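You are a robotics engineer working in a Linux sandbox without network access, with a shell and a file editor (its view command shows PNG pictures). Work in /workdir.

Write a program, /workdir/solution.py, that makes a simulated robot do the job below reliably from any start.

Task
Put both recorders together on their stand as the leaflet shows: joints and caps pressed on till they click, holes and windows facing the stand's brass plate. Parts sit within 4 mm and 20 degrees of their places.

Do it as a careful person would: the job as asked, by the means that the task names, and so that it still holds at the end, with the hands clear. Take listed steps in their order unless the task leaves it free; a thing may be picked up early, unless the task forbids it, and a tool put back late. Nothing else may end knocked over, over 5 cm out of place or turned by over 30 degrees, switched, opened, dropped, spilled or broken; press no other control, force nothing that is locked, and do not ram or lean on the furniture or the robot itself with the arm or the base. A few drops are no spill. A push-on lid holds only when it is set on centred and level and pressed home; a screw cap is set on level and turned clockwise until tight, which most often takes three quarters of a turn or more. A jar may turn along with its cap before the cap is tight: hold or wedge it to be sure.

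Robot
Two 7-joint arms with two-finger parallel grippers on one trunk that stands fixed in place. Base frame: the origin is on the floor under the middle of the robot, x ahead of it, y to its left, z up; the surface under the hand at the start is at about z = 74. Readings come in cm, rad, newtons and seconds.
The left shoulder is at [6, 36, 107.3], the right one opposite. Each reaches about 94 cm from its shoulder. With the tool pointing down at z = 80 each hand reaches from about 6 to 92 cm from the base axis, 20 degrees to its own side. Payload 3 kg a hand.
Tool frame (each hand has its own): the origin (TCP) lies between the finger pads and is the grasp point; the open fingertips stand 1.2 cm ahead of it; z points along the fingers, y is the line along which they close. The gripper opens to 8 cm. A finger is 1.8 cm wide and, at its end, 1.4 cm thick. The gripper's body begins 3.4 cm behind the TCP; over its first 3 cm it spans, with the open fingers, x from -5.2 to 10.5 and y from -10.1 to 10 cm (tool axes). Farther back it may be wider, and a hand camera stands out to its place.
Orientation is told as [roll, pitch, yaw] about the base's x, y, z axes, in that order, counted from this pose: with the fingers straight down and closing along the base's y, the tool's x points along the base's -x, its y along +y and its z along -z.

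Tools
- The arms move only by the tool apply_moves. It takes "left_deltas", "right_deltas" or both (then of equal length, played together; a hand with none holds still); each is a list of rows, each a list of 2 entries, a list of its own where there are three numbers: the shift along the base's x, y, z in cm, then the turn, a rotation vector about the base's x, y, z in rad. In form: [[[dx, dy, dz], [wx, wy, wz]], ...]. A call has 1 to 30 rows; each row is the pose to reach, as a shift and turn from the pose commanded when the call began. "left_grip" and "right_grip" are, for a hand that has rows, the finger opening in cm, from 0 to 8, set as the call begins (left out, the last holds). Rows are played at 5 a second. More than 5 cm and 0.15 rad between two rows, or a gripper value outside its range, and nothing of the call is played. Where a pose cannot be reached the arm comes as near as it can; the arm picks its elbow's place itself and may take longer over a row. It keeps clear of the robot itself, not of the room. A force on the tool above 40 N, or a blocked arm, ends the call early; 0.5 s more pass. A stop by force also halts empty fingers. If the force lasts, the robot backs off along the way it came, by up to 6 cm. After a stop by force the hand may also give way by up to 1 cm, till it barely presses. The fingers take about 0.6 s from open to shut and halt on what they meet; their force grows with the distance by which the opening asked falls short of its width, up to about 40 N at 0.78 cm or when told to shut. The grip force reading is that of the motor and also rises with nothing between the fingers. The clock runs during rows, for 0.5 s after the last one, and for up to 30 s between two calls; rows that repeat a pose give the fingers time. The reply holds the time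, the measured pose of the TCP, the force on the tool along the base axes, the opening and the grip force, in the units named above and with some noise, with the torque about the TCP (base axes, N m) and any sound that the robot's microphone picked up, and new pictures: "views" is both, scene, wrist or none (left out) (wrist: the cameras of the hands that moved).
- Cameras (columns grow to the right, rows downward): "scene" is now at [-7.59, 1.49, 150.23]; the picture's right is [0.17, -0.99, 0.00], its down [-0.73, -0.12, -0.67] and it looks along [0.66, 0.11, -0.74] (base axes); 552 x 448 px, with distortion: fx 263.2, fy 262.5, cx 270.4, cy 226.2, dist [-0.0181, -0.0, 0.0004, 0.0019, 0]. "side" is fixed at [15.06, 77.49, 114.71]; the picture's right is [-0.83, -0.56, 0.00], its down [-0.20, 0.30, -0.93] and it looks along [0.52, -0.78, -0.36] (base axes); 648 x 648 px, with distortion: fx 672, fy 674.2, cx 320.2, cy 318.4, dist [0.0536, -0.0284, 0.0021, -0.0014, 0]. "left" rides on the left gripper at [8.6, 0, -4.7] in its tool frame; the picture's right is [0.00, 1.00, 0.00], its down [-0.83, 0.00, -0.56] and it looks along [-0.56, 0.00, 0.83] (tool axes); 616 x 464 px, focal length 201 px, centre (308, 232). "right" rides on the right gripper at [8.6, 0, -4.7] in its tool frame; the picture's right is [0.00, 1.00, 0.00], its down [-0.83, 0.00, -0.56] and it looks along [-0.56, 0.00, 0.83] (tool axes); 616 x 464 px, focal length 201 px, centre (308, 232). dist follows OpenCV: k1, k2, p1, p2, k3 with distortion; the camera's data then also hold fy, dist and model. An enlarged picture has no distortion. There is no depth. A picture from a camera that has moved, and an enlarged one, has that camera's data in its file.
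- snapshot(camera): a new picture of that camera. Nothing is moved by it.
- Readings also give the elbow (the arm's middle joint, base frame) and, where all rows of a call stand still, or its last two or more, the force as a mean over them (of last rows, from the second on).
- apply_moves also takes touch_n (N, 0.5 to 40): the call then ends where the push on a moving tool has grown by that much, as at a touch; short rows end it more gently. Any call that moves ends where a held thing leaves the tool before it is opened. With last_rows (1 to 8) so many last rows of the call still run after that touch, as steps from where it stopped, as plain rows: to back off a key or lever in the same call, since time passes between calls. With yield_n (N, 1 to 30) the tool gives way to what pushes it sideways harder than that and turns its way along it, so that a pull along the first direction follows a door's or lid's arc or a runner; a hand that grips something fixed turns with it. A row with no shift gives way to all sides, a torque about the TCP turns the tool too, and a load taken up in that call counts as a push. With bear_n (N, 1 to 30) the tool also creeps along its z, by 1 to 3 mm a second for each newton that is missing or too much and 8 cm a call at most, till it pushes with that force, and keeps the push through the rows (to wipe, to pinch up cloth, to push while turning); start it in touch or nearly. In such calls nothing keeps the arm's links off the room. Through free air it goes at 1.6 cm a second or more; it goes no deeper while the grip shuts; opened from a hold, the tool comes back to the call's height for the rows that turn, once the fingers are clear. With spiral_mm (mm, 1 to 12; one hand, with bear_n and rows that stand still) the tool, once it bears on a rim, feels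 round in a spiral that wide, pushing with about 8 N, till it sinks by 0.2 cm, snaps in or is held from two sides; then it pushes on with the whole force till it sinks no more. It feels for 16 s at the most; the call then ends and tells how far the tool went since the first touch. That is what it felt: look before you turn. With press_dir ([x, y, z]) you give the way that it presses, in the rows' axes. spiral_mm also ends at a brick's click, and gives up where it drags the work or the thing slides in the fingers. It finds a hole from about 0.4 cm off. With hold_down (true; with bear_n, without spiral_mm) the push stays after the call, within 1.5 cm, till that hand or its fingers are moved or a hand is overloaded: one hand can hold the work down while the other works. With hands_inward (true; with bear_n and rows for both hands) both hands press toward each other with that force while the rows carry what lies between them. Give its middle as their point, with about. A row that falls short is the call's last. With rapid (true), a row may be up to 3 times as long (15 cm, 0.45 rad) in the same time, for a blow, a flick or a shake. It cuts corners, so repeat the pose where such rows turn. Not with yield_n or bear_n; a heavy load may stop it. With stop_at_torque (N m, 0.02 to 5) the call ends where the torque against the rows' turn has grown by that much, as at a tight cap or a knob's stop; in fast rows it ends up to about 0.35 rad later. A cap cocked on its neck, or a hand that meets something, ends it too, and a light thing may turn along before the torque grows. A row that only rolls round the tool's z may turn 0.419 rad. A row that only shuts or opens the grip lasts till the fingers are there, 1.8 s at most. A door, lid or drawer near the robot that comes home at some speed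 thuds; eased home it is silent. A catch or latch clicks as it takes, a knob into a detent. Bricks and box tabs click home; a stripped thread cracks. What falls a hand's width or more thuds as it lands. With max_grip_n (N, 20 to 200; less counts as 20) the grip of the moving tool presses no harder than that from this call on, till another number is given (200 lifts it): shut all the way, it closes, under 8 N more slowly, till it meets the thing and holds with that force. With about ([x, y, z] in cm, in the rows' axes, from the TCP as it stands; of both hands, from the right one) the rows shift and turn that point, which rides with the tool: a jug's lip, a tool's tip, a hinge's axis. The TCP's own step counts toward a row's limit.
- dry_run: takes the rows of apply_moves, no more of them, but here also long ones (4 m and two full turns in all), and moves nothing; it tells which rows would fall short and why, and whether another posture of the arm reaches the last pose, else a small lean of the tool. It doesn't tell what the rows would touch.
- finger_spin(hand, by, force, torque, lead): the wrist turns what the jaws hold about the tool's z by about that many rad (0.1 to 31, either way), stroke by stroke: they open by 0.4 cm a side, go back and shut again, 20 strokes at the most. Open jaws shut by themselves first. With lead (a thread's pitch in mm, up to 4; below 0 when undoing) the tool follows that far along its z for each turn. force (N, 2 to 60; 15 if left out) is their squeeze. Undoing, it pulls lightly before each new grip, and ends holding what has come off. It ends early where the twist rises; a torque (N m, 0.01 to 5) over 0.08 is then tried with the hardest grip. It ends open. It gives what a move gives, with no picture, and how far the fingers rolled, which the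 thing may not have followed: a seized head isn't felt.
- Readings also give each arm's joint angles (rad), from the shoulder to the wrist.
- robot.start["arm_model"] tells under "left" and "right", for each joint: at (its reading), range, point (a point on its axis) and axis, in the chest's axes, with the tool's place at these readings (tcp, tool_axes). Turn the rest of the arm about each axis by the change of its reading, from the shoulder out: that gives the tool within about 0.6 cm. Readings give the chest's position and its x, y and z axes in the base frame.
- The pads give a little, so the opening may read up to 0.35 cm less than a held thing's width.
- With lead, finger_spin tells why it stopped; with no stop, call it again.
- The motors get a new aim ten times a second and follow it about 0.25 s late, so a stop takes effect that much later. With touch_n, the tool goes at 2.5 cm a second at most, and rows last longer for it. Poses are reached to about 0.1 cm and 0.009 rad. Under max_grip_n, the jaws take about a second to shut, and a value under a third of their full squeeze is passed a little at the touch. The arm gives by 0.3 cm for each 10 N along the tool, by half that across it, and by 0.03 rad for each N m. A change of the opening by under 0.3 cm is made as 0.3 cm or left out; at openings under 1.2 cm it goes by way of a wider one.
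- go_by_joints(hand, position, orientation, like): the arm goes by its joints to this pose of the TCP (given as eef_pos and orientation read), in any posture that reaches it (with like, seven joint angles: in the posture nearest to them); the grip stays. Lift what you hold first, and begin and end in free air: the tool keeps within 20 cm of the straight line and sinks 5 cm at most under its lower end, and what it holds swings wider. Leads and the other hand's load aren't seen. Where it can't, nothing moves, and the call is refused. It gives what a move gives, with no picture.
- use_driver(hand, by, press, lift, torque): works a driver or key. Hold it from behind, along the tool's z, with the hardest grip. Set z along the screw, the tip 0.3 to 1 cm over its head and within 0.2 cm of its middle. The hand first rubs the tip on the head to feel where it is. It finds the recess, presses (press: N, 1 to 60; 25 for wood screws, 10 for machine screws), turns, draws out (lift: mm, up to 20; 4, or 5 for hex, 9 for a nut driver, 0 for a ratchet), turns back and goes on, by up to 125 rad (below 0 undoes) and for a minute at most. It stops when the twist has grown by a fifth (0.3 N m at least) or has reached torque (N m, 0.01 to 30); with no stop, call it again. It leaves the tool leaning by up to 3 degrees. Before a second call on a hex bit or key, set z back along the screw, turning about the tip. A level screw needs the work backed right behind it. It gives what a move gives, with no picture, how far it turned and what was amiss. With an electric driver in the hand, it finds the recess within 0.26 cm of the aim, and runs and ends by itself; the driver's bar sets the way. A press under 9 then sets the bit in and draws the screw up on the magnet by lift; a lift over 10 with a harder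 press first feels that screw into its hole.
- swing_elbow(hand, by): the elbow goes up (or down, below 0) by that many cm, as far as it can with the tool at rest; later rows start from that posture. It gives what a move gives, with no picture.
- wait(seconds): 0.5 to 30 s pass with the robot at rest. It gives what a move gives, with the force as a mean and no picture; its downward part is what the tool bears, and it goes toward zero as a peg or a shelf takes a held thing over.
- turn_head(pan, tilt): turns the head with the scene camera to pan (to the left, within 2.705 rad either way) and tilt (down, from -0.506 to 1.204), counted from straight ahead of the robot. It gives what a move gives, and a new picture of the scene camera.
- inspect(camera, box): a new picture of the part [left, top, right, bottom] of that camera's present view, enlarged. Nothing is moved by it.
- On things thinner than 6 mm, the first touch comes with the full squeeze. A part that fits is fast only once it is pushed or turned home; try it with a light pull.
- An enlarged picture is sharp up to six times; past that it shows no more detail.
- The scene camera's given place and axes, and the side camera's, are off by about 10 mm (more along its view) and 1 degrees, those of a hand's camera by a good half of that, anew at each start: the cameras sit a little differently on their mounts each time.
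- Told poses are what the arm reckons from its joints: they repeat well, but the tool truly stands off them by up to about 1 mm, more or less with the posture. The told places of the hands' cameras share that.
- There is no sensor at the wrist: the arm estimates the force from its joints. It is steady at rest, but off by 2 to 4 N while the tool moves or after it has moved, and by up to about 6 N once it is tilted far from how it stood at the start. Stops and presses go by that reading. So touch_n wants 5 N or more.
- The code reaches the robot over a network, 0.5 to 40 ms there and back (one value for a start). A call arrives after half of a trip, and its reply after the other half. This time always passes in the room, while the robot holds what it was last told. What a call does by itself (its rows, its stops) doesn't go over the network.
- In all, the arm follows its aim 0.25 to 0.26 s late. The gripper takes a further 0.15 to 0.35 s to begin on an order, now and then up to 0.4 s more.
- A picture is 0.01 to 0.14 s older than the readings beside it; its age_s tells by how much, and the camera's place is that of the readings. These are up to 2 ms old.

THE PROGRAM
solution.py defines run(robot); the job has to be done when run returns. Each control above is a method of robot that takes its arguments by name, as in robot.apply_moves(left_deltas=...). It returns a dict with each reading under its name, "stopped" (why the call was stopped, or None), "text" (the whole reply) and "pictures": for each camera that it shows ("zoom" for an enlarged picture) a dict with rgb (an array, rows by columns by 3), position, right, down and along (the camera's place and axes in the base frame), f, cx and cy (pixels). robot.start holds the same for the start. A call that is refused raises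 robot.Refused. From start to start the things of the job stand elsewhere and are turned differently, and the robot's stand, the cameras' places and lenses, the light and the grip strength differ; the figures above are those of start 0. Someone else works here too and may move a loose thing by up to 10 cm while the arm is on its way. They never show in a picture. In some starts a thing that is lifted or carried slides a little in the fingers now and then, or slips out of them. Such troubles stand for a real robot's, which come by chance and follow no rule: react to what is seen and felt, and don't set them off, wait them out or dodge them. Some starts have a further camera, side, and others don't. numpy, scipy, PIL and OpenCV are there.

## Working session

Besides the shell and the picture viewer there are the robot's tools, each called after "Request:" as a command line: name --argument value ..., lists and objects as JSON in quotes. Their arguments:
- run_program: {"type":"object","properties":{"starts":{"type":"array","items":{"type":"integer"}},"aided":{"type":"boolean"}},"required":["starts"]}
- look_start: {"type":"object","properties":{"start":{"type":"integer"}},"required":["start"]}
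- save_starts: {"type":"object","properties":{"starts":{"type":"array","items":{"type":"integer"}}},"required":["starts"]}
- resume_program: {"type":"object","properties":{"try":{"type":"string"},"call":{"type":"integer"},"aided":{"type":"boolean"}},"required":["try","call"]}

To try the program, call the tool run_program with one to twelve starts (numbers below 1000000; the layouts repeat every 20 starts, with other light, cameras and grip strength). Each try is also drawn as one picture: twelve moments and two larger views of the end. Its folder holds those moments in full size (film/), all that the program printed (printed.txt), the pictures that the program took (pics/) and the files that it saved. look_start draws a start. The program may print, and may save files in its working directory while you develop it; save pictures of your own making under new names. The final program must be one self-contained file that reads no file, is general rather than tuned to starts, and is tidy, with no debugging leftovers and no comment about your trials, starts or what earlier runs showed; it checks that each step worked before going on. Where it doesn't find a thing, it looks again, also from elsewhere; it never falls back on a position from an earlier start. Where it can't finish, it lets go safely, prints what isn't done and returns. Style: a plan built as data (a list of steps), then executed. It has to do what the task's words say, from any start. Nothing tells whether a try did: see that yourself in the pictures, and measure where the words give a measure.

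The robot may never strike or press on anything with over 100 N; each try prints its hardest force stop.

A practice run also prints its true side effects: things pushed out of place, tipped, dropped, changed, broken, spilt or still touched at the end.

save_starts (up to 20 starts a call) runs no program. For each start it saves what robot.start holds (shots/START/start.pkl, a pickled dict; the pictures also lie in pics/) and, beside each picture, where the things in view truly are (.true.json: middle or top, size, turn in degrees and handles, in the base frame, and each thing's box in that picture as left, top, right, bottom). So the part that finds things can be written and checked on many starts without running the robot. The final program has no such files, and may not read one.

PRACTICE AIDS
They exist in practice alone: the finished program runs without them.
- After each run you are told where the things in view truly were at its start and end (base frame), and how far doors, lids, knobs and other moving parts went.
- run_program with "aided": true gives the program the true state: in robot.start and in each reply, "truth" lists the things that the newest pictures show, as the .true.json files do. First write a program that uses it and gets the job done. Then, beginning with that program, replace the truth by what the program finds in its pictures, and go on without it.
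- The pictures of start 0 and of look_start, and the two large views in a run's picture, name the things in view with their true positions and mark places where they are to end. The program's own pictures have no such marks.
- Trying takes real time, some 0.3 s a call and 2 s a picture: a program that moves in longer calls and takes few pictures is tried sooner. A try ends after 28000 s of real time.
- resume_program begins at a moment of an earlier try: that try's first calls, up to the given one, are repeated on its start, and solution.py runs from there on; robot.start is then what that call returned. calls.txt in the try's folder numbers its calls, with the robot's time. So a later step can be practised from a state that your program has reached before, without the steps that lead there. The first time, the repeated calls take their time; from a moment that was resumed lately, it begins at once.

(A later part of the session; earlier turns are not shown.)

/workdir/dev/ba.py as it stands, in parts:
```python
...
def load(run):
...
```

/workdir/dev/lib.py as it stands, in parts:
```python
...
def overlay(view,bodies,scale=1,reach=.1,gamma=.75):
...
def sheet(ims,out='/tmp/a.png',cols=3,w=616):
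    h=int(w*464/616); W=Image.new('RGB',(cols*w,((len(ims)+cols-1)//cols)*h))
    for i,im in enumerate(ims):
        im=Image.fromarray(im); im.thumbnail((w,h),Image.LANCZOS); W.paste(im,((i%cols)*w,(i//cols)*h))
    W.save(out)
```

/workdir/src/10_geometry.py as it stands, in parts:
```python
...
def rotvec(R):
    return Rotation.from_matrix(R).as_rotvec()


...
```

```bash
cd /workdir; cat src/40_vision.py dev/geo.py dev/ba.py dev/lib.py
```

```text
# ---------------------------------------------------------------- pictures and edge fitting

def signature(rgb):
    """Log brightness and two log colour ratios."""
    g = np.log(np.asarray(rgb, np.float32) + 8)
    return np.stack([g.mean(-1), g[..., 0] - g[..., 1], g[..., 2] - g[..., 1]], -1)


class View:
    """A picture without distortion, with its camera's told pose."""

    def __init__(self, camera, picture):
        self.camera, self.rgb = camera, np.asarray(picture["rgb"], np.float32)
        self.told = frame(picture["along"], picture["right"], picture["position"])
        self.f, self.centre = picture["f"], np.array([picture["cx"], picture["cy"]]) - 0.5
        self.error = np.eye(4)      # what is known of the camera's true pose against the told one
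        self.doubt = np.zeros(6)    # how far off that may still be
        self.screens = []           # obstacles that may hide things, each with the name of its owner

    @property
    def pose(self):
        return self.told @ self.error

    def pixels(self, local):
        return self.f * local[..., :2] / np.maximum(local[..., 2:], 1e-3) + self.centre

    def project(self, points):
        return self.pixels(apply(inv(self.pose), points))

    def inside(self, uv, border=2):
        return ((uv > border) & (uv < np.array(self.rgb.shape[1::-1]) - 1 - border)).all(-1)

    def colours(self, uv):
        flat = uv.reshape(len(uv), -1, 2).astype(np.float32)
        return cv2.remap(self.rgb, flat, None, cv2.INTER_LINEAR, borderMode=cv2.BORDER_REPLICATE).reshape(*uv.shape[:-1], 3)

    def screened(self, points, owner=None):
        """Which of the points lie behind an obstacle."""
        screens = [solid for name, solid in self.screens if name != owner]
        if not screens or not len(points):
            return np.zeros(len(points), bool)
        back, half = inv(np.array([s[0] for s in screens])), np.array([s[1] for s in screens])[:, None]
        eye, local = at(back, self.pose[:3, 3])[:, None], apply(back, points)
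        ray = local - eye + 1e-9
        near, far = (-half * np.sign(ray) - eye) / ray, (half * np.sign(ray) - eye) / ray
        enter = near.max(-1)
        return ((enter < far.min(-1)) & (enter > 0) & ((1 - enter) * norm(ray, axis=-1) > 0.05)).any(0)


@dataclass
class Body:
    """A thing to be fitted: its pose, and how far off that may be (along and about its own axes)."""
    shape: Shape
    pose: np.ndarray
    doubt: tuple
    name: str = ""
    pivot: float = 0.0      # height on its axis about which the doubt is told
    marks: bool = True      # whether its turn about its axis is known
    support: float = 0.0    # result: the share of its edges that the pictures bear out
    seen: int = 0           # result: how many edge points were in sight


class Lines:
    """Short lines across a body's edges in a view, with the evidence for an edge along each."""
    STEPS = np.arange(-24, 25)

    def __init__(self, view, body, reach):
        self.view, self.body = view, body
        to_camera = inv(view.pose) @ body.pose
        eye = inv(to_camera)[:3, 3]
        rows = body.shape.edges(eye, body.marks)
        self.index = np.flatnonzero(rows[:, 10])
        local = apply(to_camera, rows[self.index, :3])
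        self.index = self.index[view.inside(view.pixels(local), 5) & (local[:, 2] > 1)]
        self.index = self.index[~view.screened(apply(body.pose, rows[self.index, :3]), body.name)]
        rows = rows[self.index]
        self.points, self.weight = rows[:, :3], rows[:, 10]
        if not len(rows):
            return
        local = apply(to_camera, self.points)
        self.start = view.pixels(local)
        along, inward = (view.pixels(apply(to_camera, self.points + 0.01 * rows[:, k:k + 3])) - self.start for k in (3, 6))
        along = unit(along)
        self.normal = along[:, ::-1] * [1, -1]
        self.normal *= -np.sign((self.normal * inward).sum(1, keepdims=True) + 1e-12)
        scale = view.f / local[:, 2]
        self.step = np.maximum(0.5, reach * scale / 20)
        self.size = self.step / scale
        sideways = np.linspace(-1, 1, 5) * np.clip(0.09 * scale, 1, 6)[:, None]
        uv = (self.start[:, None, None] + (self.step[:, None] * self.STEPS)[..., None, None] * self.normal[:, None, None]
              + sideways[:, None, :, None] * along[:, None, None])
        rgb = view.colours(uv).mean(2)
        slope = gaussian_filter1d(rgb, 1.5, axis=1, order=1, mode="nearest") * 3.8
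        grey = slope.mean(-1)
        self.strength = (np.hypot(grey, 2.5 * norm(slope - grey[..., None], axis=-1))
                         / (rgb.mean(-1).mean(1, keepdims=True) + 40))
        within = signature(rgb[:, np.maximum(np.arange(len(self.STEPS)) - 4, 0)])
        expected = self.palette(to_camera, eye)[rows[:, 9].astype(int)][:, None]
        mismatch = np.nan_to_num((((within - expected) / [0.5, 0.09, 0.09]) ** 2).sum(-1), nan=1.0)
        s = self.strength
        peak = np.pad((s[:, 1:-1] >= s[:, :-2]) & (s[:, 1:-1] > s[:, 2:]), ((0, 0), (1, 1)))
        self.evidence = peak * s ** 2 / (s ** 2 + 0.07 ** 2) * (0.25 + 0.75 * np.exp(-mismatch / 2))
        below, above = np.roll(s, 1, 1), np.roll(s, -1, 1)
        self.place = self.STEPS + peak * np.clip((above - below) / (2 * (2 * s - above - below) + 1e-9), -0.5, 0.5)

    def palette(self, to_camera, eye):
        """The body's colours as this picture shows them."""
        samples = self.body.shape.samples
        uv = self.view.pixels(apply(to_camera, samples[:, :3]))
        good = self.view.inside(uv) & ((unit(eye - samples[:, :3]) * samples[:, 3:6]).sum(1) > 0.4)
        good[good] = ~self.view.screened(apply(self.body.pose, samples[good, :3]), self.body.name)
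        palette = np.full((HOLLOW + 1, 3), np.nan)
        for colour in np.unique(samples[good, 6]).astype(int):
            palette[colour] = np.median(signature(self.view.colours(uv[good & (samples[:, 6] == colour)])), 0)
        return palette

    def linearised(self):
        """Where the edges now lie along the lines (in steps), and how that changes with body and camera."""
        view = self.view
        to_camera = inv(view.pose) @ self.body.pose
        local = apply(to_camera, self.points)
        place = ((view.pixels(local) - self.start) * self.normal).sum(1) / self.step
        g = np.c_[self.normal, -(self.normal * local[:, :2]).sum(1) / local[:, 2]] * (view.f / local[:, 2] / self.step)[:, None]
        own = g @ to_camera[:3, :3]
        return place, np.c_[own, np.cross(self.points - self.body.pivot * Z, own)], -np.c_[g, np.cross(local, g)]

    def matched(self, place, width):
        """For each line, the offset to the edge that most likely belongs to it, and the trust in it."""
        offset = self.place - place[:, None]
        likely = self.evidence * np.exp(-0.5 * (offset / width[:, None]) ** 2)
        best = likely.argmax(1)[:, None]
        return np.take_along_axis(offset, best, 1)[:, 0], np.take_along_axis(likely, best, 1)[:, 0]

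    def agreement(self, places, width):
        """The summed evidence for each of many sets of edge places."""
        table = gaussian_filter1d(self.evidence, width, axis=1, mode="constant") * width * 2.5
        column = np.clip(np.rint(places).astype(int) - self.STEPS[0], 0, len(self.STEPS) - 1)
        return np.minimum(table, 1)[np.arange(len(table)), column] @ self.weight


def fit(pairs, reaches=(0.6, 0.25, 0.1)):
    """Moves the bodies, and the cameras within their doubt, till the edges agree in all (view, body) pairs.

    Views that share one error array are taken by the same camera. Returns the covariance by id of body."""
    bodies = {id(body): body for _, body in pairs}
    cameras = {id(view.error): view for view, _ in pairs}
    blocks = {key: slice(6 * k, 6 * k + 6) for k, key in enumerate([*bodies, *cameras])}
    doubt = np.concatenate([item.doubt for item in (*bodies.values(), *cameras.values())]) + 1e-6
    total = np.zeros(len(doubt))

    def system(lines):
        place, by_body, by_camera = lines.linearised()
        J = np.zeros((len(place), len(doubt)))
        J[:, blocks[id(lines.body)]], J[:, blocks[id(lines.view.error)]] = by_body, by_camera
        return place, J

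    def advance(step):
        total[:] += step
        for key, body in bodies.items():
            body.pose = body.pose @ shift(z=body.pivot) @ twist(step[blocks[key]]) @ shift(z=-body.pivot)
        for key, view in cameras.items():
            view.error[:] = view.error @ twist(step[blocks[key]])

    H = np.diag(doubt ** -2.0)
    for stage, reach in enumerate(reaches):
        found = [lines for lines in (Lines(view, body, reach) for view, body in pairs) if len(lines.points)]
        if stage == 0 and reach > 0.3:
            rng, step = np.random.default_rng(0), np.zeros(len(doubt))
            linear = [(lines, system(lines)[1]) for lines in found]
            for spread, width in ((1.0, 3.0), (0.5, 2.0), (0.25, 1.5), (0.12, 1.2)):
                for block in blocks.values():
                    touched = [(lines, J) for lines, J in linear if J[:, block].any()]
                    if touched and doubt[block].max() > 1e-3:
                        trials = np.tile(step, (500, 1))
                        trials[1:, block] += rng.normal(0, spread, (499, 6)) * doubt[block] * rng.random((499, 1)) ** 0.5
                        score = sum(lines.agreement(trials @ J.T, width) for lines, J in touched)
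                        step = trials[np.argmax(score - 0.5 * ((trials / doubt) ** 2).sum(1))]
            advance(step)
        for width in (5, 3.5, 2.5, 2):
            H, b = np.diag(doubt ** -2.0), -total / doubt ** 2
            for lines in found:
                place, J = system(lines)
                offset, trust = lines.matched(place, np.maximum(width, 0.025 / lines.size))
                noise = np.hypot(0.02 / lines.size, np.maximum(0.4 / lines.step, 0.5))
                w = trust * lines.weight / noise ** 2 / max(1, len(place) / 60)
                H, b = H + J.T @ (J * w[:, None]), b + J.T @ (w * offset)
            advance(np.linalg.solve(H, b))
    for body in bodies.values():
        trust = [lines.matched(lines.linearised()[0], np.maximum(2.5, 0.035 / lines.size))[1]
                 for lines in found if lines.body is body]
        body.seen = sum(map(len, trust))
        body.support = float(np.mean(np.concatenate(trust) > 0.2)) if body.seen else 0.0
    covariance = inv(H)
    return {key: covariance[blocks[key], blocks[key]] for key in bodies}
from lib import *
MOUNT=frame([-.5623,0,.8269],Y,[8.59,0,-4.79])
def closed(rows,low=None,high=None):
    """rows (z,r,col); low/high = (hole radius, colour)"""
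    return rows
PAR={
'cb':dict(rb=.4,r0=1.23,z1=.3,z2=1.0,r2=.89,z3=2.6,r3=.78,z4=3.2,r4=.97,z5=4.0,z6=4.4,r6=.79,z7=15.7,r7=.94,rt=.73,h0=3.6,h1=5.8,dh=1.54,hr0=.25,hr=.3,hx=.03),
'ch':dict(rb=.8,r0=.98,z1=.2,r1=1.16,z2=1.25,z3=1.65,r3=1.02,z4=1.95,r4=.98,z5=5.75,r5=.93,z6=6.05,r6=1.1,z7=6.7,z8=6.8,r8=.9,z9=7.6,r9=.87,r10=.58,w0=3.7,w1=5.55,ww=.4,wx=1.),
'bb':dict(r0=.8,z1=1.2,r1=1.0,z2=16.4,r2=1.18,r3=.97,h0=3.4,h1=5.35,h2=7.35,h3=9.55,h4=11.6,h5=13.6,a0=.2,a1=.26,a2=.22,a3=.28,a4=.3,a5=.25,ring=.14,hx=.03),
'bh':dict(rb=1.05,r0=1.3,z1=.3,r1=1.55,z2=1.75,z3=2.25,r3=1.35,z4=2.7,r4=1.28,z5=7.65,r5=1.2,z6=8.05,r6=1.48,z7=8.9,z8=9.05,r8=1.22,z9=10.1,r9=1.18,r10=.8,w0=4.9,w1=6.95,ww=.55,wx=1.35),
'bf':dict(rb=.5,r0=1.53,z1=.45,z2=1.3,r2=1.1,z3=3.0,r3=.93,z4=3.6,r4=1.05,z5=4.1,r5=1.3,z6=5.5,r7=1.13,r8=.93,h=4.7,a=.2,ring=.13,hx=1.36),
'cc':dict(rb=.95,r0=1.15,z1=2.55,r1=1.12,r2=.98),
'bc':dict(rb=1.27,r0=1.5,z1=3.35,r1=1.47,r2=1.32),
'st':dict(top=2.6,hx=10,hy=4.5,px=5,py=.8,ra=.33,rb=.43,za=5.8,zb=5.8,ly=-3.2,lx=3.05,lw=.7),
'fg':dict(y0=1.0,y1=1.03,zr=-.4,zt=1.2,y2=.9,zl=-.4,bx=2.,bz=-3.46,xl=-.875),
}
def build(k,p,gap=0):
    s=Shape(); globals().update(p); B,C,K,H=BROWN,CREAM,BLACK,HOLLOW
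    if k=='cb':
        s.lathe([(0,0,H),(0,rb,K),(0,r0,K),(z1,r0,K),(z2,r2,C),(z3,r3,C),(z4,r4,C),(z5,r4,C),(z6,r6,C),(z7,r7,C),(z7,rt,CORK),(16.9,rt,CORK),(16.9,0,CORK)])
        s.hole(h0,r4+hx,[(hr0,K,C)])
        for i in range(6): z=h1+i*dh; s.hole(z,r6+(r7-r6)*(z-z6)/(z7-z6)+hx,[(hr,K,C)])
    if k in('ch','bh'):
        a,b,L=(K,C,8.9) if k=='ch' else (C,B,11.7)
        s.lathe([(0,0,H),(0,rb,a),(0,r0,a),(z1,r1,a),(z2,r1,a),(z3,r3,b),(z4,r4,b),(z5,r5,a),(z6,r6,a),(z7,r6,a),(z8,r8,a),(z9,r9,a),(L,r10,a),(L,0,a)])
        s.patch((wx,0,(w0+w1)/2),Y*ww,Z*(w1-w0)/2,a,b,True)
    if k=='bb':
        s.lathe([(0,0,CORK),(0,r0,CORK),(z1,r0,B),(z1,r1,B),(z2,r2,B),(z2,r3,CORK),(18,r3,CORK),(18,0,CORK)])
        for i in range(6): z=p['h%d'%i]; a=p['a%d'%i]; s.hole(z,r1+(r2-r1)*(z-z1)/(z2-z1)+hx,[(a,K,C),(a+ring,C,B)])
    if k=='bf':
        s.lathe([(0,0,H),(0,rb,C),(0,r0,C),(z1,r0,C),(z2,r2,B),(z3,r3,B),(z4,r4,B),(z5,r5,B),(z6,r5,C),(5.8,r7,C),(5.8,r8,H),(5.8,0,H)])
        s.hole(p['h'],hx,[(p['a'],K,C),(p['a']+ring,C,B)])
    if k in('cc','bc'):
        a,L=(C,2.7) if k=='cc' else (B,3.5)
        s.lathe([(0,0,H),(0,rb,a),(0,r0,a),(z1,r1,a),(L,r2,a),(L,0,a)])
    if k=='st':
        s.slab((2*hx,2*hy,2.3),top,WOOD,.3)
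        s.patch((0,ly,top),X*lx,Y*lw,BRASS,WOOD)
        for x,r,z in((px,ra,za),(-px,rb,zb)): s.lathe([(top,0,CORK),(top,r,CORK),(z-.1,r,CORK),(z,r-.1,CORK),(z,0,CORK)],(x,py,0))
    if k=='fg':
        for m in(1,-1):
            P=lambda x,y,z:np.array([x,m*(y+gap/2),z])
            s.line(P(.875,y0,zr+.1),P(.875,y1,zt-.3),X,X,-m*Y,K,PALE,8)
            s.line(P(.7,y2,zl),P(-.7,y2,zl),-Z,-Z,-m*Y,K,PALE,6)
            s.line(P(.875,.2,zt),P(.875,.85,zt),X,Z,-Z,K,K,5)
            s.line(P(xl,.2,zl),P(xl,.75,zl),-Z,-X,X,K,K,5)
            s.sample([P(.875,y,z) for y in(.4,.7) for z in(0,.4,.8)],X,K)
        s.line((bx,-3.5,bz),(bx,3.5,bz),X,Z,-Z,PALE,PALE,24)
    return s
LEN=dict(cb=16.9,ch=8.9,bb=18,bh=11.7,bf=5.8,cc=2.7,bc=3.5,st=0)
NAMES=dict(cb='cream body joint',ch='cream head joint',bb='brown body joint',bh='brown head joint',bf='brown foot joint',cc='cream mouthpiece cap',bc='brown mouthpiece cap',st='recorder stand')
from geo import *
import os
def load(run):
    tr=pickle.load(open(run+'/truth.pkl','rb')); err={h:np.eye(4) for h in('left','right')}; pairs=[]; bodies={}
    for f in sorted(glob.glob(run+'/*_*_*.pkl')):
        k,h,i=os.path.basename(f)[:-4].split('_'); p=pickle.load(open(f,'rb')); v=View(h,p); v.error=err[h]; v.doubt=np.array([.5,.5,.5,.01,.01,.01]); v.k=k
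        if k=='fz':
            g=p['read'][h+'_finger_gap']; b=Body(build('fg',PAR['fg'],g),v.told@inv(MOUNT),np.zeros(6)); b.k='fg'; b.gap=g; pairs.append((v,b)); continue
        tool=v.told@inv(MOUNT)
        v.screens=[('hand',box(tool@shift(0,m*5,-1.2),(2.2,2.4,5))) for m in(1,-1)]+[('hand',box(tool@shift(0,0,-7),(6.4,21,7)))]
        if k not in bodies:
            t=tr[NAMES[k]]; c=np.array(t['centre']); a=np.radians(t['yaw'])
            if k=='st': P=pose(rot(2,a),[c[0],c[1],74]); d=[.1,.1,.01,.001,.001,.02]
            else:
                R=rot(2,a)@rot(0,np.radians(t['tilt'])*(-1 if k in('cb','ch','bb','bh') else 1))@rot(2,-np.pi/2); P=pose(R,c)@shift(z=-LEN[k]/2); d=[.1,.1,.1,.03,.03,.1]
            bodies[k]=Body(build(k,PAR[k]),P,np.array(d),k,LEN[k]/2); bodies[k].k=k; bodies[k].gap=0
        pairs.append((v,bodies[k]))
    return pairs,bodies,err
if __name__=='__main__':
    ims=[]
    for run in('../runs/012_start0','../runs/012_start3'):
        pairs,bodies,err=load(run)
        for h in err:
            fp=[(v,b) for v,b in pairs if v.k=='fz' and v.camera==h]; fit(fp,(1.2,.5,.2,.1)); print(h,err[h][:3,3],rotvec(err[h][:3,:3]),[b.support for _,b in fp])
        seen=set()
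        for v,b in pairs:
            if b.k not in seen or b.k=='bf' and v.k=='bf' and len(seen)<0: seen.add(b.k); ims.append(overlay(v,[b]))
    sheet(ims,cols=5,w=380)
import glob,pickle,sys,time,warnings
warnings.simplefilter('ignore')
for _f in sorted(glob.glob('/workdir/src/[0-9]*.py')): exec(compile(open(_f).read(),_f,'exec'))
from PIL import Image
np.set_printoptions(precision=3,suppress=True,linewidth=170)
def overlay(view,bodies,scale=1,reach=.1,gamma=.75):
    im=(255*(np.clip(view.rgb,0,255)/255.)**gamma).astype(np.uint8); im=cv2.resize(im,None,fx=scale,fy=scale,interpolation=cv2.INTER_CUBIC)
    for b in bodies:
        l=Lines(view,b,reach)
        if not len(l.points): continue
        off,tr=l.matched(np.zeros(len(l.points)),np.maximum(2.5,.035/l.size))
        for p,n,t in zip(l.start,l.normal,tr):
            a=((p+.5)*scale-.5); tt=n[::-1]*[1,-1]*2
            cv2.line(im,tuple(np.rint((a-tt)*16).astype(int)),tuple(np.rint((a+tt)*16).astype(int)),(0,255,0) if t>.2 else (255,0,0),1,cv2.LINE_AA,4)
    return im
def sheet(ims,out='/tmp/a.png',cols=3,w=616):
    h=int(w*464/616); W=Image.new('RGB',(cols*w,((len(ims)+cols-1)//cols)*h))
    for i,im in enumerate(ims):
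        im=Image.fromarray(im); im.thumbnail((w,h),Image.LANCZOS); W.paste(im,((i%cols)*w,(i//cols)*h))
    W.save(out)
```

```bash
cd /workdir; cat dev/xlib2.py dev/mk.sh dev/x0.py dev/e8.py truth.py; ls runs/012_start0 runs/012_start3 | head -120; ls shots/0 shots/0/pics; cat shots/0/pics/*scene*.true.json | head -c 3000
```

```text
import pickle
from PIL import Image
np.set_printoptions(precision=3,suppress=True,linewidth=160)
MOUNT=pose(np.array([[0,-.8266,-.5628],[1,0,0],[0,-.5628,.8266]]),[8.6,0,-4.75])
class Bot:
    def __init__(s,robot):
        s.r=robot; s.last=dict(robot.start); st=pickle.load(open('/workdir/shots/0/start.pkl','rb'))
        s.kin={h:Kinematics(st['arm_model'][h],np.array([0,0,107.3])) for h in ('left','right')}
        s.solids=[box(shift(80,0,69),(300,300,10)),box(shift(80,-65,100),(300,10,300))]; s.load={'left':np.zeros((0,4)),'right':np.zeros((0,4))}
        s.cams=robot.start.get('pictures',{})
        if 'left_eef_pos' not in s.last: s.call('wait',seconds=.5)
    def call(s,name,**k):
        r=getattr(s.r,name)(**k)
        if 'left_eef_pos' in r: s.last=r
        return r
    def pose(s,h): return pose(Rotation.from_euler('xyz',s.last[h+'_orientation']).as_matrix()@TOOL_DOWN,s.last[h+'_eef_pos'])
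    def q(s,h): return np.array(s.last[h+'_joint angles'])
    def space(s,h):
        o='left' if h=='right' else 'right'; L=s.kin[o].links(s.q(o))
        oth=np.vstack([link_balls(s.kin[o],L),carried(L[3],hand_balls(s.last[o+'_finger_gap']))])
        return Space(s.kin[h],np.vstack([hand_balls(s.last[h+'_finger_gap']),s.load[h]]),s.solids,oth)
    def show(s,h,tag=''):
        r=s.last
        extra=[l for l in r['text'].split('\n') if not l.startswith(('left_','right_','chest','head','clock','left joints','right joints','stops so'))]
        print(tag,r['clock'],r[h+'_eef_pos'],r[h+'_orientation'],'F',r[h+'_force'],'M',r[h+'_moment'],'gap',r[h+'_finger_gap'],r[h+'_grip_force'],*extra)
    def move(s,h,P,step=3.,turn=.12,grip=None,hold=0,**k):
        while 1:
            C=s.pose(h); d=P[:3,3]-C[:3,3]; w=rotvec(P[:3,:3]@C[:3,:3].T)
            n=max(1,int(np.ceil(max(norm(d)/step,norm(w)/turn))))
            rows=[[list(d*i/n),list(w*i/n)] for i in range(1,n+1)]; rows+=[rows[-1]]*hold
            a={h+'_deltas':rows[:30]}
            if grip is not None: a[h+'_grip']=grip
            r=s.call('apply_moves',**a,**k)
            if len(rows)<=30 or r['stopped']: return r
    def shift(s,h,d,**k): return s.move(h,moved(s.pose(h),np.array(d,float)),**k)
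    def grip(s,h,g,n=4,**k): return s.call('apply_moves',**{h+'_deltas':[[[0,0,0],[0,0,0]]]*n,h+'_grip':g},**k)
    def goj(s,h,P,then=()):
        K=s.kin[h]; sp=s.space(h); _,Q=K.postures(P,150); Q=Q[K.room(Q)>.12]
        for P2 in then:
            Q2,ok=K.follow(Q,P2); Q=Q[ok&(K.room(Q2)>.1)&(sp.of_links(Q2)>0)]
        if len(Q): Q=Q[sp.of_links(Q)>0]
        if not len(Q): raise RuntimeError('no posture')
        c=norm(Q-s.q(h),axis=1)+8*np.maximum(0,.4-K.room(Q))+np.maximum(0,125-at(K.links(Q)[0],K.upper)[:,2])*.1
        way=sp.path(s.q(h),Q[c.argmin()])
        if way is None: raise RuntimeError('no way')
        for g in way:
            q0=s.q(h); n=int(abs(g-q0).max()/1.3)+1
            for q in np.linspace(q0,g,n+1)[1:]:
                Pq=K.tool(q)
                r=s.call('go_by_joints',hand=h,position=list(Pq[:3,3]),orientation=list(Rotation.from_matrix(Pq[:3,:3]@TOOL_DOWN).as_euler('xyz')),like=list(q))
                if r['stopped'] or abs(s.q(h)-q).max()>.1: print('goj',q,'->',s.q(h),r['stopped'])
        return r
    def keep(s,p,name,h=None):
        p=dict(p); p['name']=name; p['read']={k:v for k,v in s.last.items() if k not in('pictures','text','arm_model')}
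        Image.fromarray(p['rgb']).save(name+'.png'); pickle.dump(p,open(name+'.pkl','wb')); return p
    def snap(s,cam,name): return s.keep(s.call('snapshot',camera=cam)['pictures'][cam],name)
    def zoom(s,cam,Xp,half,name):
        if cam in s.kin:
            c=at(inv(s.pose(cam)@MOUNT),Xp); f,cx,cy,W,H=201.1,308,232,616,464
        else:
            if cam not in s.cams: s.cams[cam]=s.call('snapshot',camera=cam)['pictures'][cam]
            p=s.cams[cam]; c=np.array([p['right'],p['down'],p['along']])@(np.array(Xp)-p['position']); f,cx,cy=p['f'],p['cx'],p['cy']; H,W=p['rgb'].shape[:2]
        u,v,r=cx+f*c[0]/c[2],cy+f*c[1]/c[2],min(f*half/c[2],W/2)
        rv=r*H/W; u=np.clip(u,r,W-r); v=np.clip(v,rv,H-rv)
        return s.keep(s.call('inspect',camera=cam,box=[int(u-r),int(v-rv),int(u+r),int(v+rv)])['pictures']['zoom'],name)
def lookpose(Xp,dirn,dist,up):
    a=unit(dirn); u=unit(np.array(up,float)-a*(np.array(up,float)@a))
    return pose(np.c_[np.cross(-u,a),-u,a],np.array(Xp)-a*dist)@inv(MOUNT)
#!/bin/sh
cd /workdir; cat src/00_head.py src/10_geometry.py src/30_room.py dev/xlib2.py dev/$1 > solution.py
STAND=pose(rot(2,np.radians(-55)),[56.7,8.6,74])
PEG={'c':at(STAND,[5,.8,2.3]),'b':at(STAND,[-5,.8,2.3])}
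def lying(c,yaw,L):
    a=np.radians(yaw+90); z=np.array([np.cos(a),np.sin(a),0]); return frame(z,Z,np.array(c)-z*L/2)
P0={'cb':lying([63.3,-22.5,76.4],-89,16.9),'ch':lying([67.1,-11.4,76.4],-89,8.9),'bb':lying([63.4,38.9,76.6],-94,18),'bh':lying([67.5,29.6,76.7],-93,11.7)}
def setup(robot):
    b=Bot(robot)
    b.solids+=[box(STAND@shift(z=1.15),(20,9,2.3)),drum(pose(p=PEG['c']),.5,0,3.5),drum(pose(p=PEG['b']),.5,0,3.5),
      box(shift(63.3,-16.5,75.5),(22,19,4.4)),box(shift(63.4,34.4,75.5),(22,19,5)),drum(shift(52.2,27.3,74),1.6,0,6.5),box(shift(97,7,87),(20,46,28))]
    return b
def grasp(h,tilt=0,az=0,flip=1):
    """tool pose in the part's frame (x: holes); tilt>0: fingers point to the lower end"""
    z=rot(2,az)@np.array([-np.cos(tilt),0,-np.sin(tilt)]); return frame(z,flip*(Z+rot(2,az)@X*.01),[0,0,h])
def chain(G,r,L): return carried(inv(G),np.array([(0,0,z,r) for z in np.arange(.8,L-.5,1.)]))
def run(robot):
    import warnings; warnings.simplefilter('ignore')
    b=Bot(robot); tr={t['name']:t for t in robot.start['truth']}
    pickle.dump(tr,open('truth.pkl','wb'))
    c=lambda n: np.array(tr[n]['centre'])
    mx=(c('descant parts board')[0]+c('sopranino parts board')[0])/2
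    b.solids+=[box(shift(80,0,77),(200,200,6.5)),box(shift(mx+38,0,87),(36,200,28))]
    rng=np.random.default_rng(3)
    for h in ('left','right'):
        for g in (0,2.5,5,8):
            b.grip(h,g)
            b.keep(b.call('inspect',camera=h,box=[158,240,458,464])['pictures']['zoom'],f'fz_{h}_{g}')
    park={'left':frame(-Z,-X,[35,40,105]),'right':frame(-Z,-X,[35,-36,105])}
    jobs={'left':[('st','recorder stand',13,5),('bf','brown foot joint',5,5),('bh','brown head joint',8,2),('bb','brown body joint',11,2)],
          'right':[('st','recorder stand',13,5),('bc','brown mouthpiece cap',4,4),('cc','cream mouthpiece cap',4,4),('ch','cream head joint',6.5,2),('cb','cream body joint',11,2)]}
    for h in jobs:
        o='left' if h=='right' else 'right'
        b.goj(o,park[o])
        for k,n,half,cnt in jobs[h]:
            i=0
            for t in range(300):
                az,el=rng.uniform(-np.pi,np.pi),rng.uniform(.5,1.3)
                d=-np.array([np.cos(az)*np.cos(el),np.sin(az)*np.cos(el),np.sin(el)])
                P=lookpose(c(n),d,24 if half>7 else 19,rng.normal(size=3)+Z*.7)
                if b.space(h).at_tool(P)<2: continue
                try: b.goj(h,P)
                except Exception as e: continue
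                b.call('wait',seconds=.5); b.zoom(h,c(n),half,f'{k}_{h}_{i}'); i+=1
                if i==cnt: break
import json,glob,pickle
def truth(s):
    d={}
    for f in sorted(glob.glob(f'shots/{s}/pics/*.true.json')):
        for t in json.load(open(f))['things']:
            d[t['name']]=t
    return d
if __name__=='__main__':
  for s in range(20):
    st=pickle.load(open(f'shots/{s}/start.pkl','rb'))
    print('---',s,list(st['pictures']),st['left_eef_pos'],st['right_eef_pos'],st['chest position'],st['head pan, tilt'])
    for n,t in sorted(truth(s).items()):
        print('  %-24s'%n,t['centre'],t['size'],t['yaw'],t['tilt'],t['foot_top_z'])
runs/012_start0:
bb_left_0.pkl
bb_left_0.png
bb_left_1.pkl
bb_left_1.png
bc_right_0.pkl
bc_right_0.png
bc_right_1.pkl
bc_right_1.png
bc_right_2.pkl
bc_right_2.png
bc_right_3.pkl
bc_right_3.png
bf_left_0.pkl
bf_left_0.png
bf_left_1.pkl
bf_left_1.png
bf_left_2.pkl
bf_left_2.png
bf_left_3.pkl
bf_left_3.png
bf_left_4.pkl
bf_left_4.png
bh_left_0.pkl
bh_left_0.png
bh_left_1.pkl
bh_left_1.png
calls.txt
cb_right_0.pkl
cb_right_0.png
cb_right_1.pkl
cb_right_1.png
cc_right_0.pkl
cc_right_0.png
cc_right_1.pkl
cc_right_1.png
cc_right_2.pkl
cc_right_2.png
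cc_right_3.pkl
cc_right_3.png
ch_right_0.pkl
ch_right_0.png
ch_right_1.pkl
ch_right_1.png
film
film.png
fz_left_0.pkl
fz_left_0.png
fz_left_2.5.pkl
fz_left_2.5.png
fz_left_5.pkl
fz_left_5.png
fz_left_8.pkl
fz_left_8.png
fz_right_0.pkl
fz_right_0.png
fz_right_2.5.pkl
fz_right_2.5.png
fz_right_5.pkl
fz_right_5.png
fz_right_8.pkl
fz_right_8.png
pics
printed.txt
solution.py
st_left_0.pkl
st_left_0.png
st_left_1.pkl
st_left_1.png
st_left_2.pkl
st_left_2.png
st_left_3.pkl
st_left_3.png
st_left_4.pkl
st_left_4.png
st_right_0.pkl
st_right_0.png
st_right_1.pkl
st_right_1.png
st_right_2.pkl
st_right_2.png
st_right_3.pkl
st_right_3.png
st_right_4.pkl
st_right_4.png
truth.pkl

runs/012_start3:
bb_left_0.pkl
bb_left_0.png
bb_left_1.pkl
bb_left_1.png
bc_right_0.pkl
bc_right_0.png
bc_right_1.pkl
bc_right_1.png
bc_right_2.pkl
bc_right_2.png
bc_right_3.pkl
bc_right_3.png
bf_left_0.pkl
bf_left_0.png
bf_left_1.pkl
bf_left_1.png
bf_left_2.pkl
bf_left_2.png
bf_left_3.pkl
bf_left_3.png
bf_left_4.pkl
bf_left_4.png
bh_left_0.pkl
bh_left_0.png
bh_left_1.pkl
bh_left_1.png
calls.txt
cb_right_0.pkl
cb_right_0.png
cb_right_1.pkl
cb_right_1.png
cc_right_0.pkl
shots/0:
pics
start.pkl

shots/0/pics:
000_left.json
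000_left.png
000_left.true.json
000_right.json
000_right.png
000_right.true.json
000_scene.json
000_scene.png
000_scene.true.json
000_side.json
000_side.png
000_side.true.json
{"time_s": 0.0, "things": [{"name": "recorder stand", "centre": [56.7, 8.6, 76.9], "size": [20.0, 9.0, 5.8], "yaw": -55.0, "tilt": 0, "foot_top_z": [74.0, 79.8], "box": [250, 215, 308, 251]}, {"name": "cream body joint", "centre": [63.3, -22.5, 76.4], "size": [2.5, 2.4, 16.9], "yaw": -89.0, "tilt": 90, "foot_top_z": [75.1, 77.7], "box": [360, 213, 369, 249]}, {"name": "brown foot joint", "centre": [52.2, 27.3, 77.5], "size": [3.2, 3.0, 5.8], "yaw": -106.0, "tilt": 0, "foot_top_z": [74.6, 80.4], "box": [222, 223, 231, 239]}, {"name": "cream head joint", "centre": [67.1, -11.4, 76.4], "size": [2.4, 2.4, 8.9], "yaw": -89.0, "tilt": 90, "foot_top_z": [75.1, 77.7], "box": [331, 209, 337, 228]}, {"name": "cream mouthpiece cap", "centre": [73.1, -7.1, 75.7], "size": [2.3, 2.2, 2.7], "yaw": 98.0, "tilt": 91, "foot_top_z": [74.5, 76.8], "box": [320, 203, 326, 212]}, {"name": "brown body joint", "centre": [63.4, 38.9, 76.6], "size": [2.4, 2.4, 18.0], "yaw": -94.0, "tilt": 90, "foot_top_z": [75.3, 77.9], "box": [196, 192, 217, 225]}, {"name": "brown head joint", "centre": [67.5, 29.6, 76.7], "size": [3.1, 3.1, 11.7], "yaw": -93.0, "tilt": 90, "foot_top_z": [75.1, 78.3], "box": [224, 192, 238, 216]}, {"name": "brown mouthpiece cap", "centre": [56.6, -7.2, 76.0], "size": [3.0, 2.9, 3.5], "yaw": 46.0, "tilt": 89, "foot_top_z": [74.5, 77.5], "box": [315, 232, 328, 243]}, {"name": "sopranino parts board", "centre": [63.3, -16.5, 75.2], "size": [19.0, 22.0, 2.4], "yaw": -89.0, "tilt": 0, "foot_top_z": [74.0, 76.4], "box": [320, 208, 374, 258]}, {"name": "descant parts board", "centre": [63.4, 34.4, 75.3], "size": [19.0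, 22.0, 2.7], "yaw": -94.0, "tilt": 0, "foot_top_z": [74.0, 76.7], "box": [185, 191, 249, 238]}, {"name": "recorder leaflet", "centre": [92.3, 7.3, 87.3], "size": [42.0, 19.3, 26.5], "yaw": -83.0, "tilt": 0, "foot_top_z": [74.0, 100.5], "box": [246, 116, 351, 193]}]}
```

View /workdir/start0/pics/000_scene.png

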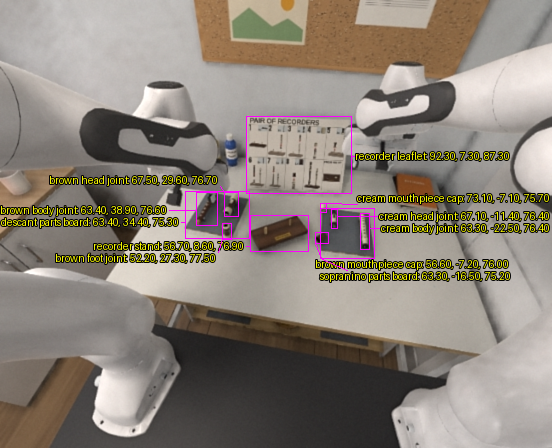

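```bash
cd /workdir; cat dev/mont.py; python3 dev/mont.py 4x480 runs/012_start0/{st_left_0,st_right_1,bf_left_0,bf_left_1,bh_left_0,bb_left_0,bc_right_0,cc_right_0,ch_right_0,cb_right_0,fz_left_2.5,fz_right_8}.png
```

```text
import sys
from PIL import Image, ImageDraw
def mont(files,out,cols=3,w=616,h=464):
    W=Image.new('RGB',(cols*w,((len(files)+cols-1)//cols)*h))
    for i,f in enumerate(files):
        im=Image.open(f).convert('RGB'); im.thumbnail((w,h),Image.LANCZOS); ImageDraw.Draw(im).text((3,3),f.split('/')[-1],fill=(255,255,0)); W.paste(im,((i%cols)*w,(i//cols)*h))
    W.save(out)
if __name__=='__main__':
    c,w=map(int,sys.argv[1].split('x')); mont(sys.argv[2:],'/tmp/a.png',c,w,int(w*464/616))
```

View /tmp/a.png

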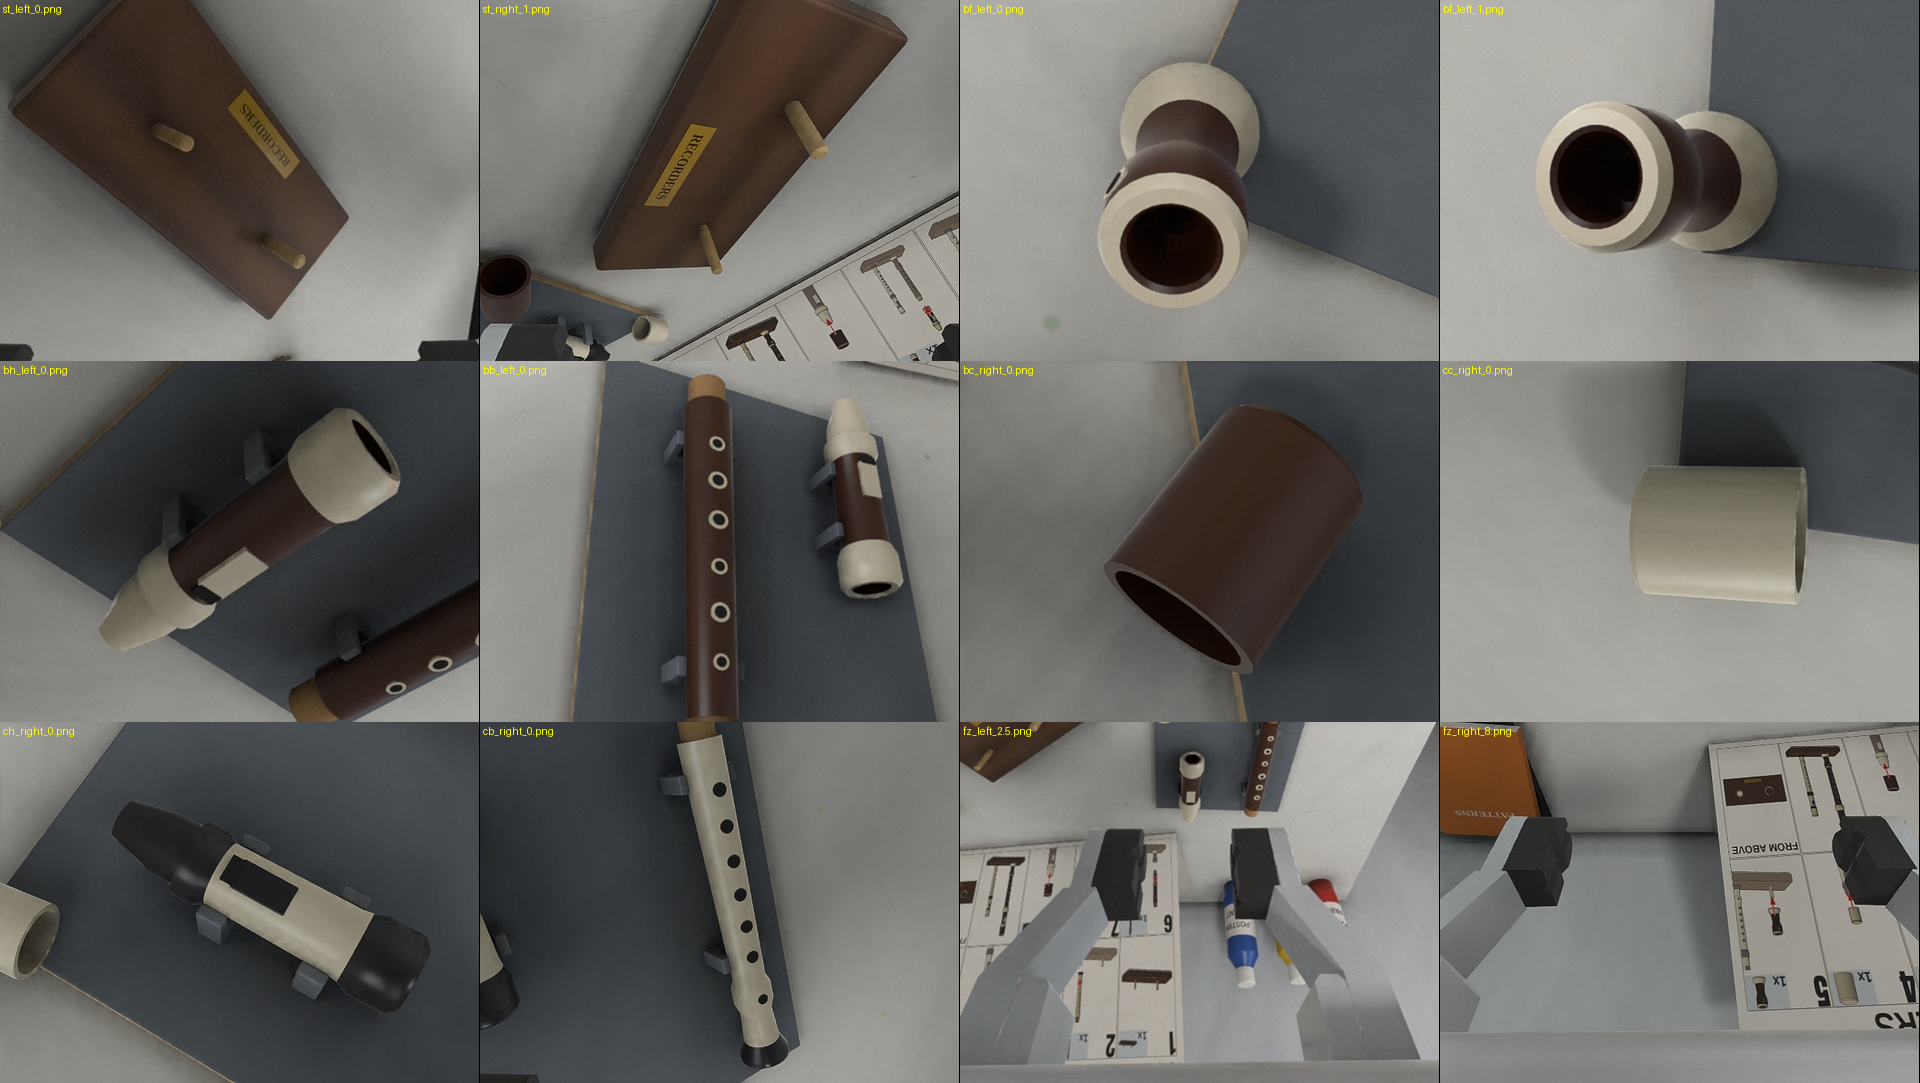

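```bash
cd /workdir/dev; cat > ba2.py <<'E'
from ba import *
import copy
runs=sys.argv[1:] or ['../runs/012_start0','../runs/012_start3']
data=[load(r) for r in runs]
# cameras first, from the scene only
for pairs,bodies,err in data:
    for h in err:
        fp=[(v,b) for v,b in pairs if v.k=='fz' and v.camera==h and b.gap>2]; fit(fp,(1.2,.5,.2,.1))
    for v,b in pairs: v.doubt=np.array([.15,.15,.15,.012,.006,.006])
    sp=[(v,b) for v,b in pairs if v.k!='fz']
    fit(sp,(.8,.5)); fit(sp,(.5,.3,.15))
    for h in err: print(h,err[h][:3,3],rotvec(err[h][:3,:3]))
    print({k:(round(b.support,2),b.seen) for k,b in bodies.items()})
pickle.dump([( {k:b.pose for k,b in bodies.items()},err) for _,bodies,err in data],open('/tmp/ba_init.pkl','wb'))
ims=[]
for pairs,bodies,err in data[:1]:
    for v,b in pairs:
        if v.k!='fz' and len(ims)<60: ims.append(overlay(v,[b]))
sheet(ims[::2][:16],cols=4,w=480)
E
time python3 ba2.py
```

```text
left [ 0.298 -0.1    0.183] [-0.005  0.007  0.005]
right [-0.783  0.307  0.102] [ 0.006  0.008 -0.002]
{'bb': (0.96, 438), 'bc': (0.9, 230), 'bf': (0.53, 560), 'bh': (0.77, 328), 'cb': (0.98, 420), 'cc': (0.97, 209), 'ch': (0.96, 295), 'st': (0.78, 1673)}
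left [ 0.47  -0.081 -1.175] [-0.004 -0.015  0.012]
right [-0.084  0.209  0.537] [-0.003 -0.003  0.014]
{'bb': (0.69, 518), 'bc': (0.91, 208), 'bf': (0.83, 512), 'bh': (0.79, 315), 'cb': (0.98, 412), 'cc': (0.95, 209), 'ch': (0.94, 255), 'st': (0.75, 1727)}
real	0m6.512s
user	0m7.278s
sys	0m0.534s
```

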